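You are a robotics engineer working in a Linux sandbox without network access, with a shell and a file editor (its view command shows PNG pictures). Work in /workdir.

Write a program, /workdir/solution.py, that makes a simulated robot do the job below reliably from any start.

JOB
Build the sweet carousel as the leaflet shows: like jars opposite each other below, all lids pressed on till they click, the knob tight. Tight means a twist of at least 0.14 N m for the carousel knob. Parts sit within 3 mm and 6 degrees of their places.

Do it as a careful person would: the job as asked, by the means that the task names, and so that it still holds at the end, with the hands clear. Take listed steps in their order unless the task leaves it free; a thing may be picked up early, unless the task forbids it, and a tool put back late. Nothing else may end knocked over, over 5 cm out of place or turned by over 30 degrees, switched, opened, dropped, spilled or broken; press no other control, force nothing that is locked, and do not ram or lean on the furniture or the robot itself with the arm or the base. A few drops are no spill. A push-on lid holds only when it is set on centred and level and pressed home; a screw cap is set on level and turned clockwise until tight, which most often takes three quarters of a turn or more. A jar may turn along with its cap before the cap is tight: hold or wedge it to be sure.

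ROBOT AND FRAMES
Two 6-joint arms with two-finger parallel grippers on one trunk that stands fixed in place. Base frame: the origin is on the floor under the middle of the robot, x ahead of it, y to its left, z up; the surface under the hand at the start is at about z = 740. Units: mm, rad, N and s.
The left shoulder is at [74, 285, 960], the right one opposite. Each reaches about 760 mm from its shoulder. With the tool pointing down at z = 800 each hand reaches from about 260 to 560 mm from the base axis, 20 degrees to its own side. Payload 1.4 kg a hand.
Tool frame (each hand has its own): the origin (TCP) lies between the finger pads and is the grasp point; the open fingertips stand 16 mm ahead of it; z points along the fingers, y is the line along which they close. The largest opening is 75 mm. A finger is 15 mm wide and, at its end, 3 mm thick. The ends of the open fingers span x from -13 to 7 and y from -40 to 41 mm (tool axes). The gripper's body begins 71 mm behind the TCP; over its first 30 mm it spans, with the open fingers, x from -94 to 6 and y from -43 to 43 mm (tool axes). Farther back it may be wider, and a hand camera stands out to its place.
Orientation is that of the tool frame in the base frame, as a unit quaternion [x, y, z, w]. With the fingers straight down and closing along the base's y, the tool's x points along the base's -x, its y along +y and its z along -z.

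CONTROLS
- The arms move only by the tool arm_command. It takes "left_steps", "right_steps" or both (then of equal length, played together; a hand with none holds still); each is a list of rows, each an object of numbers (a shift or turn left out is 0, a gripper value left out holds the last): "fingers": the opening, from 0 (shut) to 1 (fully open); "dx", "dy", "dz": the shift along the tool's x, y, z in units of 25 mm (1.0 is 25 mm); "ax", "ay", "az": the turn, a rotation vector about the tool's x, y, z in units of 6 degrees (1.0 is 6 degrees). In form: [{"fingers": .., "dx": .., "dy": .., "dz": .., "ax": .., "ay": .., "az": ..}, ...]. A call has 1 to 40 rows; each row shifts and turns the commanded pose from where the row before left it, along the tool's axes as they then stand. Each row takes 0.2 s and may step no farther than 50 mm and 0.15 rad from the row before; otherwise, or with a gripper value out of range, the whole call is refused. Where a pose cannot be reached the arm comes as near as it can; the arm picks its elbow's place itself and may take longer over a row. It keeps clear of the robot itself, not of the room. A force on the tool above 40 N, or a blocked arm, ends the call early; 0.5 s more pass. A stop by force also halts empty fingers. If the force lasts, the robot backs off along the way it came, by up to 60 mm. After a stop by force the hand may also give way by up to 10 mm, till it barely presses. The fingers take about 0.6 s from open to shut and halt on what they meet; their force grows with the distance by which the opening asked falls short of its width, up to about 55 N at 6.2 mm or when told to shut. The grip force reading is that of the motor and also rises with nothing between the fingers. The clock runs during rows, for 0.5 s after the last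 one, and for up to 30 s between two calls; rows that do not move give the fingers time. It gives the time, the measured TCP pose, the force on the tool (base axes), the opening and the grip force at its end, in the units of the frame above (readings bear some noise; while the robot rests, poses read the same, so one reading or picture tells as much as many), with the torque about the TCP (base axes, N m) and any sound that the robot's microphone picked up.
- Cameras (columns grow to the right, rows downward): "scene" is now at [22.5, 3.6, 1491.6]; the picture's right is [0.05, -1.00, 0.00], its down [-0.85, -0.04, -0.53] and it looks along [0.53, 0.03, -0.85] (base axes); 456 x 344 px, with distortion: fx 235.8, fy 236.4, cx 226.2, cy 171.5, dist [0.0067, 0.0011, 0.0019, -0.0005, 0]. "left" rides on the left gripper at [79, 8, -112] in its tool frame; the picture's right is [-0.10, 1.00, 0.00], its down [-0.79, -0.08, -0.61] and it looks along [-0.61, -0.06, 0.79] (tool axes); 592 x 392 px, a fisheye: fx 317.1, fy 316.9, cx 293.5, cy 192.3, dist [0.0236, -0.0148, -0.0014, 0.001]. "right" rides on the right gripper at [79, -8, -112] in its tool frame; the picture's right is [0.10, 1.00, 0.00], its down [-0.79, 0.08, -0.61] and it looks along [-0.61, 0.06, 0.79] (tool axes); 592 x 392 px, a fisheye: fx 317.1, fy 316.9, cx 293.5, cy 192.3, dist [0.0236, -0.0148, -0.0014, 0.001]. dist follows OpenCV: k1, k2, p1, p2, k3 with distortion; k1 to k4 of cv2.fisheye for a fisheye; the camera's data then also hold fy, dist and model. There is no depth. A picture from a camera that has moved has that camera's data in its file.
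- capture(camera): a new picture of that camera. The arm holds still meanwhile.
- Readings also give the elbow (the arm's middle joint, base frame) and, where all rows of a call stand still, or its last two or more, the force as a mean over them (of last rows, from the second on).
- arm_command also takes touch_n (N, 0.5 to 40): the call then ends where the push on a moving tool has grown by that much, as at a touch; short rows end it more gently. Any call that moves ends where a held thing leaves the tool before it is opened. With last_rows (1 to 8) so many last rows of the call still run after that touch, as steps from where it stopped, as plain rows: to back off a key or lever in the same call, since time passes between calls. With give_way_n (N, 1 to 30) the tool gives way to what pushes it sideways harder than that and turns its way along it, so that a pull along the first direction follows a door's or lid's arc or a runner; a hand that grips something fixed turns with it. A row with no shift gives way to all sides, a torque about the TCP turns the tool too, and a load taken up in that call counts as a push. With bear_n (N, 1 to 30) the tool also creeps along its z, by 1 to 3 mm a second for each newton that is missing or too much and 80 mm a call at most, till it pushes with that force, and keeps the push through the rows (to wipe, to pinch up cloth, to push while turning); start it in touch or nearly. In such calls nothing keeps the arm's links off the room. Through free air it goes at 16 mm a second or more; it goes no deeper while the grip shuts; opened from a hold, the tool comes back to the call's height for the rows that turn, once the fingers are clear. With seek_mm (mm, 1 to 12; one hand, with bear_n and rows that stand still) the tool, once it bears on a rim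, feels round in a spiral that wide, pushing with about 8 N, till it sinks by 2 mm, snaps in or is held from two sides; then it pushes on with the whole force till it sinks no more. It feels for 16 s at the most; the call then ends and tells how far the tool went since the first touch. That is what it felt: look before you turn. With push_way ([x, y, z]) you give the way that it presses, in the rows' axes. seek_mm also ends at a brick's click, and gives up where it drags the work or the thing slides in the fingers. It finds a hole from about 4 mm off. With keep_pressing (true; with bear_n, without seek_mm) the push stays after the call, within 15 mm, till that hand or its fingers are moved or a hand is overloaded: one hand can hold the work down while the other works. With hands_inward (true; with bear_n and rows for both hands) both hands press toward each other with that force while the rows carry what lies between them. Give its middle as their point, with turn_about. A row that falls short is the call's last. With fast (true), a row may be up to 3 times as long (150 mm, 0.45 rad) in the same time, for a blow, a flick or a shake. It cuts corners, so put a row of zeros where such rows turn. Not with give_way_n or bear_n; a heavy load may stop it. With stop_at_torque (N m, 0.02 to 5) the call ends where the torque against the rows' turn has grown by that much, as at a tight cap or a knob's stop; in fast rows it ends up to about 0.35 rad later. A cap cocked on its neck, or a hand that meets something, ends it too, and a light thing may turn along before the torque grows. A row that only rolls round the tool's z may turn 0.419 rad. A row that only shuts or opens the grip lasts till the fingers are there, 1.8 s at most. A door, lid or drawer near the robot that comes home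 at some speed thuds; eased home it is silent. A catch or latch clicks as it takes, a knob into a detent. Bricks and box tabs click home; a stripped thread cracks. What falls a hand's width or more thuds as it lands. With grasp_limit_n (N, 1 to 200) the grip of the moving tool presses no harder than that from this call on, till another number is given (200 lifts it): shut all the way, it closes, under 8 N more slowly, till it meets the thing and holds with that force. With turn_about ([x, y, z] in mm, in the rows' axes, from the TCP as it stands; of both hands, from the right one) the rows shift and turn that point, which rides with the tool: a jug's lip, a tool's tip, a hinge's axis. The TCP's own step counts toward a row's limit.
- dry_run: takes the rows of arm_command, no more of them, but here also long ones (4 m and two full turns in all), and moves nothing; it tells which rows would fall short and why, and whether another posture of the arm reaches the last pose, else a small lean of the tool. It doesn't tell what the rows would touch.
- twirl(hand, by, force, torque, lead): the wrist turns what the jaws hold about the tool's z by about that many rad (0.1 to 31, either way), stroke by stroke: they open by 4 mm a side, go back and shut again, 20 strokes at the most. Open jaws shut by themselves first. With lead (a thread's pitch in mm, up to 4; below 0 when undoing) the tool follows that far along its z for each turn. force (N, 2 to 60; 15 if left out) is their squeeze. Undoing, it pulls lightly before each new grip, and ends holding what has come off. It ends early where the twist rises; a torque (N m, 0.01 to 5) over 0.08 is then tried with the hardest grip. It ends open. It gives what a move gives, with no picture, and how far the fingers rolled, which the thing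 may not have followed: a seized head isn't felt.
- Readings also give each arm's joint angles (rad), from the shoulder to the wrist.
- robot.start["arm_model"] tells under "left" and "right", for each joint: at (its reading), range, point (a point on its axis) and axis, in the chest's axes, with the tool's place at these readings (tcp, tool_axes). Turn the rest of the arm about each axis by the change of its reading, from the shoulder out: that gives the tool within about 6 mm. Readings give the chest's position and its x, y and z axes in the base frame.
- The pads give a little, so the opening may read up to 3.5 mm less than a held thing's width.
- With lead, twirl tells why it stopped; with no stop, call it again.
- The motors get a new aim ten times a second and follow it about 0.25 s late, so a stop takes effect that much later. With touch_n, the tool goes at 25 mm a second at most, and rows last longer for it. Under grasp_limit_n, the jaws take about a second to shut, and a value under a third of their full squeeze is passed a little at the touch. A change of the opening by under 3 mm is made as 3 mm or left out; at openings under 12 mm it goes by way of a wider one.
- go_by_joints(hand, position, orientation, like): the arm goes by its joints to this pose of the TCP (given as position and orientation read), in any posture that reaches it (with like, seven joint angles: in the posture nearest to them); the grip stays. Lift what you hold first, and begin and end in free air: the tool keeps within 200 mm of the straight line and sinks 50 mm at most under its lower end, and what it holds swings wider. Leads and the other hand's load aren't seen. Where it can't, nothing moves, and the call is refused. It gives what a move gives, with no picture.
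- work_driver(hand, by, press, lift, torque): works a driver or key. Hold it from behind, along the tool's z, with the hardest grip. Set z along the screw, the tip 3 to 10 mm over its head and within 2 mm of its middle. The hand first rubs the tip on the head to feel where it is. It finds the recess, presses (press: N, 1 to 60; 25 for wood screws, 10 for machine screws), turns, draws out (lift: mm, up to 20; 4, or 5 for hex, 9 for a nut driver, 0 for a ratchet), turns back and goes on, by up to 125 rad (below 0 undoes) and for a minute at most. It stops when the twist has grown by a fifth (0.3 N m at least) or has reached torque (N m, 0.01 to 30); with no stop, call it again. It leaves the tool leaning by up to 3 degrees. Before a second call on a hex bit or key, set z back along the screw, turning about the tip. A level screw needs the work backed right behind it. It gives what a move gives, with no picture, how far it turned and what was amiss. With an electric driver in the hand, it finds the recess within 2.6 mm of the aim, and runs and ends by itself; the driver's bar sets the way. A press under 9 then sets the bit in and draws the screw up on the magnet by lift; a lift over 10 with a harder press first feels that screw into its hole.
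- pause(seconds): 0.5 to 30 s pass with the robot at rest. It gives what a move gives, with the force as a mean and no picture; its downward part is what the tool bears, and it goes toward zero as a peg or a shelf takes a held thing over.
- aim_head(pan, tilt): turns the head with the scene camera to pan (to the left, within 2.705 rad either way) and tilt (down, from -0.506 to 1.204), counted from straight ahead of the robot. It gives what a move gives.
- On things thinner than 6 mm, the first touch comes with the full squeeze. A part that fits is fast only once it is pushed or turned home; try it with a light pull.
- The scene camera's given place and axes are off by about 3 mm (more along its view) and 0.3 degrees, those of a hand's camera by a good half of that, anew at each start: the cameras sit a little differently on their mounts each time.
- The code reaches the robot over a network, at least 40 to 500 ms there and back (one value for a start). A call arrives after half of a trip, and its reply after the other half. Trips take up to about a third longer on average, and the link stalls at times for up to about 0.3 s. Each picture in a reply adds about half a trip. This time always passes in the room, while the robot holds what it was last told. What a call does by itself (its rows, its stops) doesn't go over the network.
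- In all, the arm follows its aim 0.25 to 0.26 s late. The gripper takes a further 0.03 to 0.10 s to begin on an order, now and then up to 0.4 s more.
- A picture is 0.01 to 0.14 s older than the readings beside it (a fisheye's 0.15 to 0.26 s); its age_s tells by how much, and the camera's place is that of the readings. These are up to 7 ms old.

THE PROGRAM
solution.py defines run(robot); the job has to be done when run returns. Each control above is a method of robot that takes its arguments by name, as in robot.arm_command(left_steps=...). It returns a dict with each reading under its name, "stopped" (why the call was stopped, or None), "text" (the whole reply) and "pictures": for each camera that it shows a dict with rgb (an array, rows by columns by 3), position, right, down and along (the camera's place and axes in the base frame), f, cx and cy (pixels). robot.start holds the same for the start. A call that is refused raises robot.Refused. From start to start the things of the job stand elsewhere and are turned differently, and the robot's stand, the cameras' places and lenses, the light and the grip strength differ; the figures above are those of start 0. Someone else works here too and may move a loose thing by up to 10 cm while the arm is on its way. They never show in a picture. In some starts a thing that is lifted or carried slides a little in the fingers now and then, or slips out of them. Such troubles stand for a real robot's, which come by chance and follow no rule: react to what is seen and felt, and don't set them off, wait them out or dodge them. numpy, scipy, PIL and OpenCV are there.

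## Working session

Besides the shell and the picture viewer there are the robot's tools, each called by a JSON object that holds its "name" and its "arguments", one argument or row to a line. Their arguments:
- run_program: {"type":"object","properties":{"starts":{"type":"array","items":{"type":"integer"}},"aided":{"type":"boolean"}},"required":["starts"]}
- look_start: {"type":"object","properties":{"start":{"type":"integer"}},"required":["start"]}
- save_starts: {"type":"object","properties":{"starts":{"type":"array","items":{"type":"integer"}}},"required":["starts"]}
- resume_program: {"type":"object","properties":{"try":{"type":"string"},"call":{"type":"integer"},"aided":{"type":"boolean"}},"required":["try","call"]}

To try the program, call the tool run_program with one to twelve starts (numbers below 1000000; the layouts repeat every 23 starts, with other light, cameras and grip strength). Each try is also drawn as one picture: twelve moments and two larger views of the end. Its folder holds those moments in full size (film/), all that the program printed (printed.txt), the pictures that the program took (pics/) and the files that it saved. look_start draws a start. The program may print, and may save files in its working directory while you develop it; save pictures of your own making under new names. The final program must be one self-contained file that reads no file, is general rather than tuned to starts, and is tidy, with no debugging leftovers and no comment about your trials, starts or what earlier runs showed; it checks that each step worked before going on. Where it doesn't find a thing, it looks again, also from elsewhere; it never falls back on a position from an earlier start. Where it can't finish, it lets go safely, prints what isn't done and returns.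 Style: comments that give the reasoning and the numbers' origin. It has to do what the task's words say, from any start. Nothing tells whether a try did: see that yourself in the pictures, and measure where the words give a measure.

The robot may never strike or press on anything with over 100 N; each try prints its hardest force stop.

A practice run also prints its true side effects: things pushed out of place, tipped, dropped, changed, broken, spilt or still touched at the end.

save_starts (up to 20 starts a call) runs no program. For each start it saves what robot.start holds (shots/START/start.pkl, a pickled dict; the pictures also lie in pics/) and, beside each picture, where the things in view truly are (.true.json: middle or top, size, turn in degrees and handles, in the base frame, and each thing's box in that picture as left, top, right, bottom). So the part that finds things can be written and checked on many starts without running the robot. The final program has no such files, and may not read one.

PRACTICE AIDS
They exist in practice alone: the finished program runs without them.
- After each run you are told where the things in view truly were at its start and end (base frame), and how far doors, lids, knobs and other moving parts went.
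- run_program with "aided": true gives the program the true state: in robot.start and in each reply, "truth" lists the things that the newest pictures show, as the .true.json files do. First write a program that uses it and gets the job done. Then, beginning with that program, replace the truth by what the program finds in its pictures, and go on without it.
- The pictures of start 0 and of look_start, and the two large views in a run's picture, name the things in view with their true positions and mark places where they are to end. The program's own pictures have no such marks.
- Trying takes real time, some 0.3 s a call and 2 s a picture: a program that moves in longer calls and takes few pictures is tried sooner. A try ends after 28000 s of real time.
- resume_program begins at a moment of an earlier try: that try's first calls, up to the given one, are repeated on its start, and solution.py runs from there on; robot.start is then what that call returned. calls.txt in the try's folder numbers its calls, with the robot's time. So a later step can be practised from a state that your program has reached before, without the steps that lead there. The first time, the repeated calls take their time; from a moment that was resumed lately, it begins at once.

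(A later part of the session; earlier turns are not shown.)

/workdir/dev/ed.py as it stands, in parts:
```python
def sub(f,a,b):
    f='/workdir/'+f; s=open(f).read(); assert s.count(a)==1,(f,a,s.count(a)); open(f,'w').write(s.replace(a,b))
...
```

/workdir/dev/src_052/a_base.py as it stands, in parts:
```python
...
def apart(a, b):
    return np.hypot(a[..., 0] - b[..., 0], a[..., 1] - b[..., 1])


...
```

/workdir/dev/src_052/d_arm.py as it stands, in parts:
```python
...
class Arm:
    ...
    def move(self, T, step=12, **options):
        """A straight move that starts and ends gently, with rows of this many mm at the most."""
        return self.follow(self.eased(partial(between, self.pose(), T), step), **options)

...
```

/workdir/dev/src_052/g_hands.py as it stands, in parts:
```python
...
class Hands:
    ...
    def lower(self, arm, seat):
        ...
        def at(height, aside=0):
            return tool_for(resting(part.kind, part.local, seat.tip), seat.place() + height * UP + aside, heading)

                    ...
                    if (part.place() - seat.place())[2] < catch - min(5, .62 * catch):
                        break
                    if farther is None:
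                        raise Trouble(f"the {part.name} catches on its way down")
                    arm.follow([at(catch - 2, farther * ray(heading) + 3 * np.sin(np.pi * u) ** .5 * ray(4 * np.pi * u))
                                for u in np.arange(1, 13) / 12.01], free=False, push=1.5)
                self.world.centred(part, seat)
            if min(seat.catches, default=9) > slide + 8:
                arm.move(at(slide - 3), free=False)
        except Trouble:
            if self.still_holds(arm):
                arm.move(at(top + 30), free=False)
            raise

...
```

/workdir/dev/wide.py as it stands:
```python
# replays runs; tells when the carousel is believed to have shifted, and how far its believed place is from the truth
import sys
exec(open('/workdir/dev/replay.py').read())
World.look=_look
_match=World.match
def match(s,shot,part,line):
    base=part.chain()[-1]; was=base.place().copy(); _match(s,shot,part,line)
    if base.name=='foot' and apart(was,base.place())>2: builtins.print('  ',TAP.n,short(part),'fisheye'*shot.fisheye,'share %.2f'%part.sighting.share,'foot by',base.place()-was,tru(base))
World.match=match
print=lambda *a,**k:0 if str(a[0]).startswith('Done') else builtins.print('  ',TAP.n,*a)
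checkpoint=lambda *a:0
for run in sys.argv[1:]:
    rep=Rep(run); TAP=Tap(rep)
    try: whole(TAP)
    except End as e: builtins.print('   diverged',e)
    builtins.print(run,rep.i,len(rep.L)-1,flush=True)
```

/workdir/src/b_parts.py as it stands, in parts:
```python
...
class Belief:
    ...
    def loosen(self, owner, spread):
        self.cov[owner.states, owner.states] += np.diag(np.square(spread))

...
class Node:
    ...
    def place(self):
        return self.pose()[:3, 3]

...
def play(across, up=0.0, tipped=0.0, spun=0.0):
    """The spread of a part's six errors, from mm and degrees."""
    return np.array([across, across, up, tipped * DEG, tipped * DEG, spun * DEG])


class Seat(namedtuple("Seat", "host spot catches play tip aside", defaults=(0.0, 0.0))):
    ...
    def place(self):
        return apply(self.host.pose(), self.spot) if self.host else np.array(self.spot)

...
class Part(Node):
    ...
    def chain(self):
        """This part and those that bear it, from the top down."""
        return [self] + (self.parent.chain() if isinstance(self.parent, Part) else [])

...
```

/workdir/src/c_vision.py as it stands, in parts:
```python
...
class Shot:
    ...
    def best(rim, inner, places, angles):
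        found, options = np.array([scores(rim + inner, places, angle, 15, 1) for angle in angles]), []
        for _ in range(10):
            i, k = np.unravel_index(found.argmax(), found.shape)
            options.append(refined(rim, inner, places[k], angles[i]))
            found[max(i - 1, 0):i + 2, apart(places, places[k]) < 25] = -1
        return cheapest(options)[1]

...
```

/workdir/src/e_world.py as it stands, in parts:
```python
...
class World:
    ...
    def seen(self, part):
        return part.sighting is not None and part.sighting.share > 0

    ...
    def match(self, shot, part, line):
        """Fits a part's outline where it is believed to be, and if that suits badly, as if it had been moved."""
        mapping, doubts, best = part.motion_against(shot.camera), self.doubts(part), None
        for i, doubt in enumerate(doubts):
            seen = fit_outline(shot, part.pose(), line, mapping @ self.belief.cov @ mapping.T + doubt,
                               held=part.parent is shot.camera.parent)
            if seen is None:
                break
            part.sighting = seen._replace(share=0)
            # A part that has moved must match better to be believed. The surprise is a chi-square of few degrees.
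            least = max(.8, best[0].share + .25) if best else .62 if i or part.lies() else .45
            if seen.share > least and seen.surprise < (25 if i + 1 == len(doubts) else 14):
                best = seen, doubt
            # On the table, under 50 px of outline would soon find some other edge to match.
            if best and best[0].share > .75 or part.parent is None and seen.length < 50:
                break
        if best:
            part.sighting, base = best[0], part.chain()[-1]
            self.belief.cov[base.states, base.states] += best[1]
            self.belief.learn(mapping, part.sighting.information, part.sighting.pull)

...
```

```bash
cd /workdir && cat src/d_arm.py
```

```text
# ---------------------------------------------------------------- an arm

FULL_OPENING = 75.0
FINGERTIP = np.array([6.5, 0, 16])      # the corner of the fingers that is lowest when the tool leans
# The joints are springs (N m / rad) with dry friction, so each stops short of its command by a dead band (rad), which
# grows with each N m that the joint bears, give or take a scatter. All were fitted to readings of moves and pushes.
STIFFNESS = np.array([80, 80, 80, 10, 10, 10.0])
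DEAD_BAND, DEAD_BAND_PER_NM = np.array([[3.4, .6, 4.2, 3.6, 2.8, 3.6], [0, 1.2, .5, 2.7, 19, 0]]) / 1000
SCATTER = np.array([2.5, 5, 5.5, 6.5, 4, 4]) / 1000
# Mean and spread of the error model: the stand's shift (mm) and tilt; each joint's zero; the links' bending per N m
# at joints 2 to 5; each joint's backlash; and a small rest in each joint that changes as the arm moves on.
ARM_ERRORS = np.r_[np.zeros(12), .001, .002, .006, .004, np.full(6, -.001), np.zeros(6)]
ARM_SPREADS = np.r_[6, 4, 4, .012, .018, .005, np.full(6, .035), .003, .003, .006, .008, np.full(12, .0015)]


def blob(middle, radius=0.0, half_height=0.0, rounding=0.0):
    """Everything that can collide is an upright cylinder with a rounded skin; a ball is one of no size."""
    return [*middle, radius, half_height, rounding]


def gaps(a, b):
    """The distance between each of the blobs a and each of the blobs b; below zero where they overlap."""
    a, b = a[:, None], b[None]
    across = apart(a, b) - a[..., 3] - b[..., 3]
    up = abs(a[..., 2] - b[..., 2]) - a[..., 4] - b[..., 4]
    return (np.hypot(np.maximum(across, 0), np.maximum(up, 0)) + np.minimum(np.maximum(across, up), 0)
            - a[..., 5] - b[..., 5])


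def finger_balls():
    """One finger, its inner face at y = 0: a wedge 15 mm wide and 3 thick at its end, 70 wide and 22 thick near its
    root, where it flares out to the body's width."""
    balls = [(-70, 12, -57, 9), (-87, 13, -61, 8)]
    for z in (14.5, 6, -3, -13, -25, -39, -54):
        r = np.interp(z, (-55, 14.5), (11, 1.5))
        near, far = 7 - r, np.interp(z, (-62, -43, -11, 15), (-66, -52, -31, -8.6)) + r
        balls += [(x, r, z, r) for x in np.linspace(near, far, 3 if z > -10 else 4)]
    return np.array(balls)


FINGER = finger_balls()
# The camera's stalk, the gripper's body as the task gives it, and the wrist behind it.
BODY = np.array([(x, 0, -125, 9) for x in (50, 30, 10)]
                + [(x, y, -80, 15) for x in (-79, -56, -32, -9) for y in (-28, 0, 28)]
                + [(x, y, -67, 4) for x in (-90, -44, 2) for y in (-39, -13, 13, 39)]
                + [(-44, 0, -125, 36), (-44, 0, -168, 40)], float)


class Drive:
    """How to command an arm so that its joints come to rest where they should. Rows are only steps from the robot's
    own aim, which can't be read and creeps a little with each call. A Kalman filter follows that aim, a passing offset
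    of each joint and its friction (as a share of the usual), from where moves in free air end."""

    def __init__(self, hand, pose):
        self.hand, self.aim = hand, pose
        self.offset, self.friction = np.zeros(6), np.ones(6)
        self.sense = np.zeros(6)    # which way each joint last moved, from -1 to 1
        self.cov = np.zeros((18, 18))
        self.cov[12:, 12:] = .15 ** 2 * (1 + np.eye(6))
        self.doubt(.5)

    def doubt(self, shift, turned=None):
        """The aim may have moved by so many mm, and have turned by 5 mrad for each unless the angle is given."""
        spread = adjoint(self.aim) * np.repeat([shift, shift / 200 if turned is None else turned], 3)
        self.cov[:6, :6] += spread @ spread.T

    def command(self, q, dead_band):
        return q + self.offset + self.friction * dead_band * self.sense

    def learn(self, q, dead_band):
        """The arm has come to rest in free air. q: the joint readings, less the joints' give under the load."""
        fade = np.repeat([1, .85, 1], 6)
        self.offset *= .85
        self.cov = self.cov * np.outer(fade, fade) + np.diag(np.repeat([0, .0015, 0], 6) ** 2)
        T, points, axes = forward(self.hand, self.command(q, dead_band))
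        off, rates = T @ invert(self.aim), joint_motions(points, axes)
        mapping = np.hstack([np.eye(6), -rates, -rates * dead_band * self.sense])
        noise = rates * SCATTER ** 2 @ rates.T + np.diag(play(.1, .1) ** 2)
        gain = self.cov @ mapping.T @ np.linalg.inv(mapping @ self.cov @ mapping.T + noise)
        change = gain @ np.r_[off[:3, 3], rotvec(off[:3, :3])]
        self.cov -= gain @ mapping @ self.cov
        self.aim = nudge(change[:6]) @ self.aim
        self.offset += change[6:12]
        self.friction = np.clip(self.friction + change[12:], .3, 2)

    def rows_to(self, goal):
        """The rows that take the aim to this pose; each may hold 50 mm and 0.15 rad."""
        step, self.aim = invert(self.aim) @ goal, goal
        n = int(max(np.linalg.norm(step[:3, 3]) / 49, np.linalg.norm(rotvec(step[:3, :3])) / .147)) + 1
        piece = rotvec(step[:3, :3]) / n
        shifts = [step[:3, 3] @ nudge(np.r_[0, 0, 0, i * piece])[:3, :3] / n for i in range(n)]
        rows = [np.r_[shift / 25, piece / (6 * DEG)].tolist() for shift in shifts]
        return [dict(zip(("dx", "dy", "dz", "ax", "ay", "az"), row)) for row in rows]


class Arm:
    """Knows where its tool truly is, as far as the belief does, and moves it there."""

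    def __init__(self, robot, belief, hand):
        self.robot, self.belief, self.hand = robot, belief, hand
        self.errors = ARM_ERRORS.copy()
        belief.add(self, ARM_SPREADS)
        self.held, self.q, self.push = None, None, 0.0
        self.last_lid = None    # the lid that the hand touched last; a click may come as late as when it lets go
        self.read(robot.start)
        self.drive = Drive(hand, self.read_pose)
        self.mount = invert(self.read_pose) @ camera_frame(robot.start["pictures"][hand])
        self.camera = Node(belief, self, self.mount, play(1.6, 2, .2, .2))
        self.body = np.vstack([[*apply(self.mount, [0, 0, -9]), 17], BODY])

    def read(self, reply):
        self.read_pose = frame(reply[self.hand + "_position"],
                               Rotation.from_quat(reply[self.hand + "_orientation"]).as_matrix())
        self.opening = reply[self.hand + "_gripper_width"]
        if self.last_lid and re.search("snap|click", str(reply.get("heard"))):
            self.last_lid.clicked = True
        self.set_joints(inverse(self.hand, self.read_pose))

    def set_joints(self, q):
        if self.q is not None:
            # The model's small rest is forgotten over a third of a radian of joint travel.
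            kept, rest = np.exp(-np.linalg.norm(q - self.q) / .35), slice(self.states.stop - 6, self.states.stop)
            self.errors[-6:] *= kept
            self.belief.replace(rest, kept * np.eye(len(self.belief.cov))[rest])
            self.belief.cov[rest, rest] += np.diag((1 - kept ** 2) * ARM_SPREADS[-6:] ** 2)
        self.q, self.known = q, None

    def correct(self, change):
        self.errors += change
        self.known = None

    def load(self, q, push=0.0):
        """Joint torques from the weight of what is held, and from pushing down with the fingertips."""
        T, points, axes = forward(self.hand, q)
        weight = self.held.kind.weight if self.held else 0
        return joint_torques(points, axes, apply(T, [0, 0, 8] if self.held else FINGERTIP), (push - weight) * UP)

    def burden(self, q):
        """Joint torques from the weight of the arm and of what it holds."""
        T, points, axes = forward(self.hand, q)
        torque = self.load(q)
        # Rough weights (N) of the upper arm, forearm, wrist and gripper, each borne by the joints before it.
        for joints, at, weight in ((2, points[1:3].mean(0), 15), (3, points[2:4].mean(0), 10),
                                   (4, points[4], 9), (5, points[5] + 80 * T[:3, 2], 7)):
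            torque[:joints] += joint_torques(points, axes, at, -weight * UP)[:joints]
        return torque

    def dead_band(self, q):
        return DEAD_BAND + DEAD_BAND_PER_NM * abs(self.burden(q))

    def effects(self, q):
        """How the true joint angles depend on the errors that follow the stand's."""
        return np.hstack([np.eye(6), np.diag(self.burden(q))[:, 1:5], np.diag(self.drive.sense), np.eye(6)])

    def stand(self):
        return frame(shoulder(self.hand)) @ nudge(self.errors[:6]) @ frame(-shoulder(self.hand))

    def pose(self):
        if self.known is None:
            self.known = self.stand() @ forward(self.hand, self.q + self.effects(self.q) @ self.errors[6:])[0]
        return self.known

    def motion(self):
        effects = self.effects(self.q)
        _, points, axes = forward(self.hand, self.q + effects @ self.errors[6:])
        J = np.zeros((6, len(self.belief.cov)))
        J[:, self.states] = np.hstack([adjoint(frame(shoulder(self.hand))),
                                       adjoint(self.stand()) @ joint_motions(points, axes) @ effects])
        return J

    def true_joints(self, T):
        return inverse(self.hand, invert(self.stand()) @ T)

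    def joints_for(self, T):
        """The joint readings at which the tool truly stands at T."""
        q = self.true_joints(T)
        return q - self.effects(q) @ self.errors[6:]

    def room_in_joints(self, T):
        """How far (rad) the joints stay from their stops at T. An elbow within 0.16 rad of straight counts as one."""
        q = self.true_joints(T) - self.errors[6:12]
        return min((q - Q_LOW).min(), (Q_HIGH - q).min(), q[2] - .4)

    def shakiness(self, T):
        """A cost for an elbow under 0.5 rad from straight, where friction lets the hand stray by 10 mm."""
        return (max(.75 - self.true_joints(T)[2] + self.errors[8], 0) / .15) ** 2

    def balls(self, T, opening):
        """The fingers, at one opening or several, and the rest of the arm as balls (x, y, z, radius), with the tool
        at T. The upper arm's four balls come last."""
        fingers = np.vstack([(FINGER + [0, width / 2, 0, 0]) * [1, side, 1, 1]
                             for width in np.ravel(opening) for side in (1, -1)])
        _, points, axes = forward(self.hand, inverse(self.hand, T))
        # The fifth joint's motor and its bracket stand out from the wrist, on the side away from the camera.
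        out = -SIDE[self.hand] * axes[4]
        links = [(*(points[4] + 66 * out), 38), (*(points[3:5].mean(0) + 45 * out), 38)]
        links += [(*(points[i] + u * (points[i + 1] - points[i])), 48) for i in (2, 1) for u in (.25, .5, .75, 1)]
        fingers, body = (np.c_[apply(T, b[:, :3]), b[:, 3]] for b in (fingers, self.body))
        return fingers, np.vstack([body, links])

    def lowest(self, T, opening):
        """The height of the fingers' lowest point."""
        return min(z - radius for _, _, z, radius in self.balls(T, opening)[0])

    def send(self, aims, opening=None, **options):
        """Plays these commanded poses, at least a row for each; 40 rows fit into a call."""
        drive, rows = self.drive, []
        for aim in aims:
            rows += drive.rows_to(aim)
        if opening is not None:
            rows[0]["fingers"] = float(np.clip(opening / FULL_OPENING, 0, 1))
        for first in range(0, len(rows), 40):
            reply = self.robot.arm_command(**{self.hand + "_steps": rows[first:first + 40]}, **options)
            self.read(reply)
            drive.doubt(.2, 0)
            if "out of reach" in reply["text"]:
                drive.doubt(15)
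            if reply["stopped"]:
                # After a stop the robot aims at where it stands.
                drive.aim, drive.sense, self.push = self.read_pose, np.zeros(6), 0.0
                drive.doubt(3)
                raise Trouble(f"the {self.hand} arm was stopped: {reply['stopped']}")
        return reply

    def follow(self, poses, opening=None, free=True, push=0.0, rest=1):
        """Moves through these true tool poses, pushing down with so many newtons (one figure, or one for each pose).
        Each joint is commanded ahead by its dead band and by its give under the load. free: it ends in free air."""
        # A row that only moves the fingers lasts till they are there.
        drive, before = self.drive, self.q - self.load(self.q, self.push) / STIFFNESS
        aims = [] if opening is None else [drive.aim]
        for T, self.push in zip(poses, np.broadcast_to(push, len(poses))):
            q = self.joints_for(T)
            q -= self.load(q, self.push) / STIFFNESS
            drive.sense, before = np.clip(drive.sense + (q - before) / .003, -1, 1), q
            aims.append(forward(self.hand, drive.command(q, self.dead_band(q)))[0])
        reply = self.send(aims + aims[-1:] * rest, opening)
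        if free and self.short_of(poses[-1]) > 8:
            # Either the aim was lost or something is in the way; both call for starting from where the hand is.
            drive.doubt(15)
        if free:
            drive.learn(self.q - self.load(self.q) / STIFFNESS, self.dead_band(self.q))
        return reply

    def short_of(self, T):
        return np.linalg.norm(self.pose()[:3, 3] - T[:3, 3])

    def move(self, T, step=12, **options):
        """A straight move that starts and ends gently, with rows of this many mm at the most."""
        return self.follow(self.eased(partial(between, self.pose(), T), step), **options)

    def eased(self, path, step):
        """Poses along path(0..1). A radian of turning counts as 300 mm and one of the elbow as 200: near full stretch
        the elbow must swing far for each millimetre, which sets the arm rocking unless it is done slowly."""
        shares = np.linspace(0, 1, 7)
        poses = [path(u) for u in shares]
        whole = invert(poses[0]) @ poses[-1]
        length = max(np.linalg.norm(whole[:3, 3]), 300 * np.linalg.norm(rotvec(whole[:3, :3])), 1)
        way = np.r_[0, np.cumsum(np.maximum(length / 6, 200 * abs(np.diff([self.true_joints(T)[2] for T in poses]))))]
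        return [path(u) for u in np.interp(way[-1] * pace(way[-1] / step), way, shares)]

    def swing(self, stops, step):
        """Poses for swinging about the shoulder from each of these poses to the next."""
        legs = [(a, b) for a, b in zip(stops, stops[1:]) if not np.allclose(a, b)] or [(stops[0], stops[-1])]
        return [T for leg in legs for T in self.eased(partial(swung, self.hand, *leg), step)]

    def strength(self, T):
        """The hardest push (N) at T: an arm counts as blocked once its command runs 130 mm or 0.43 rad ahead."""
        q = self.joints_for(T)
        step = invert(forward(self.hand, q)[0]) @ forward(self.hand, q - self.load(q, 20) / STIFFNESS)[0]
        return 20 * min(125 / np.linalg.norm(step[:3, 3]), .41 / np.linalg.norm(rotvec(step[:3, :3])))

    def grip(self, opening, **options):
        return self.send([self.drive.aim] * 2, opening, **options)


def between(A, B, u):
    """The pose at the share u of the straight way from A to B."""
    turned = nudge(np.r_[0, 0, 0, u * rotvec(A[:3, :3].T @ B[:3, :3])])[:3, :3]
    return frame(A[:3, 3] + u * (B[:3, 3] - A[:3, 3]), A[:3, :3] @ turned)


def pace(steps):
    """Shares up to 1 on a cosine's pace, for a way that is so many of its longest steps long."""
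    n = max(3, int(np.ceil(np.pi / 2 * steps)))
    return (1 - np.cos(np.pi * np.arange(1, n + 1) / n)) / 2


def swung(hand, A, B, u):
    """The pose at the share u of a swing about the shoulder from A to B; it stays in reach where both ends are."""
    hub = frame(shoulder(hand))
    a, b = (bearing(T[:3, 3] - hub[:3, 3]) for T in (A, B))
    flat_a, flat_b = (frame(R=turn(2, -angle)) @ invert(hub) @ T for angle, T in ((a, A), (b, B)))
    flat = between(flat_a, flat_b, u)
    # Far out it keeps to the chord, since an arc would bulge toward whatever stands behind the parts.
    flat[0, 3] = max(min(flat[0, 3], 350), flat[0, 3] * np.cos((b - a) / 2) / np.cos((b - a) * (u - .5)))
    return hub @ frame(R=turn(2, a + u * (b - a))) @ flat
```

```bash
cd /workdir && PYTHONPATH=dev python - <<'E'
from ed import *
sub('src/e_world.py','''            # On the table, under 50 px of outline would soon find some other edge to match.
            if best and best[0].share > .75 or part.parent is None and seen.length < 50:
''','''            # Unless the part is held, a short piece of outline would soon find some other edge to match.
            short = seen.length < (150 if part.seat else 50) and not isinstance(part.parent, Arm)
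            if best and best[0].share > .75 or short:
''')
sub('src/g_hands.py','''                arm.move(at(slide - 3), free=False)
        except Trouble:''','''                arm.move(at(slide - 3), free=False)
                # A part that binds on the spindle drags the carousel along, by as much as the hand has strayed.
                self.world.belief.loosen(seat.host.chain()[-1], play(max(apart(part.place(), seat.place()) - 3, 0)))
        except Trouble:''') if False else None
E
sed -n '/def setting/,/^    def /p' src/f_plan.py; grep -h " lower " runs/053_*/trace.txt | awk '{print}' | sed 's/\[ */[/g' | awk '{gsub(/[][]/," "); d=sqrt($4*$4+$5*$5); if (d>3) print d, $0}' | sort -n | tail -20
```

```text
    def setting(self, part, hold, seat):
        """The least strain of setting a part into a seat, the heading for it, and the height from which the part
        must slide down by itself: on the spindle, the gripper's body stops the hand early."""
        place, top, options = seat.place(), max(seat.catches, default=0), []
        # On the table it does no harm if the camera touches first and the part is let go a few millimetres up.
        hold, spare = resting(part.kind, hold, seat.tip), 0 if seat.host else 5
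        # A slide of up to 80 mm makes no sound, and it starts 20 mm or more below the last catch.
        for slide in range(0, int(np.clip(min(seat.catches, default=0) - 20, 0, 80)) + 1, 10):
            heights = top + 22, slide + spare
            strain, heading = self.best_heading(
                place, lambda heading: [tool_for(hold, place + height * UP, heading) for height in heights],
                open_width(part.kind, 7), seat.aside, gone=(part,), touched=(seat.host or "table",))
            options.append((strain + slide / 30, heading, slide))
            if strain < .5:
                break
        return cheapest(options)

    def route(self, goal, opening):
3.00832  71 167s    lower  2.9 -0.8  2.3  hd 0 q3 2.03
3.04138  315 714s    lower  2.2 -2.1  0.4  hd -0 q3 2.14
3.04631  25 76s    lower  2.8 1.2 1.1  hd -22 q3 2.09
3.04795  60 160s    lower  2.3 2.  0.2  hd 0 q3 1.75
3.7  46 124s    lower  3.5 -1.2  0.5  hd -0 q3 1.99
3.82753  28 90s    lower  3.2 2.1 0.6  hd 0 q3 1.90
4.17732  75 195s    lower  4.1 -0.8  0.9  hd -0 q3 2.31
4.87545  340 751s    lower  4.4 -2.1 47.5  hd 0 q3 1.54
4.88365  85 238s    lower  4.8 -0.9  8.7  hd 0 q3 2.14
5.1614  79 187s    lower  4.2 -3.   9.9  hd 0 q3 2.23
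7.38241  351 872s    lower  6.7 -3.1 40.1  hd 0 q3 1.36
8.75957  122 306s    lower  8.3 -2.8 13.6  hd 0 q3 2.33
```

```bash
cd /workdir && PYTHONPATH=dev python - <<'E'
from ed import *
sub('src/g_hands.py','''                arm.move(at(slide - 3), free=False)
        except Trouble:''','''                arm.move(at(slide - 3), free=False)
            if len(seat.catches) > 1:
                # A part that binds on the spindle can drag the carousel along, about as far as the hand has strayed.
                self.world.belief.loosen(seat.host, play(max(apart(part.place(), seat.place()) - 3, 0)))
        except Trouble:''')
E
grep -n "short = " src/e_world.py; awk 'length>120' src/*.py; ./build.sh t8 && rm -rf dev/src_054 && cp -r src dev/src_054; cd /workdir && OMP_NUM_THREADS=1 timeout 500 python dev/wide.py 053_start100 2>&1 | grep "foot by\|diverged\|^053" | head
```

```text
219:            short = seen.length < (150 if part.seat else 50) and not isinstance(part.parent, Arm)
2700 solution.py
053_start100 609 609
```

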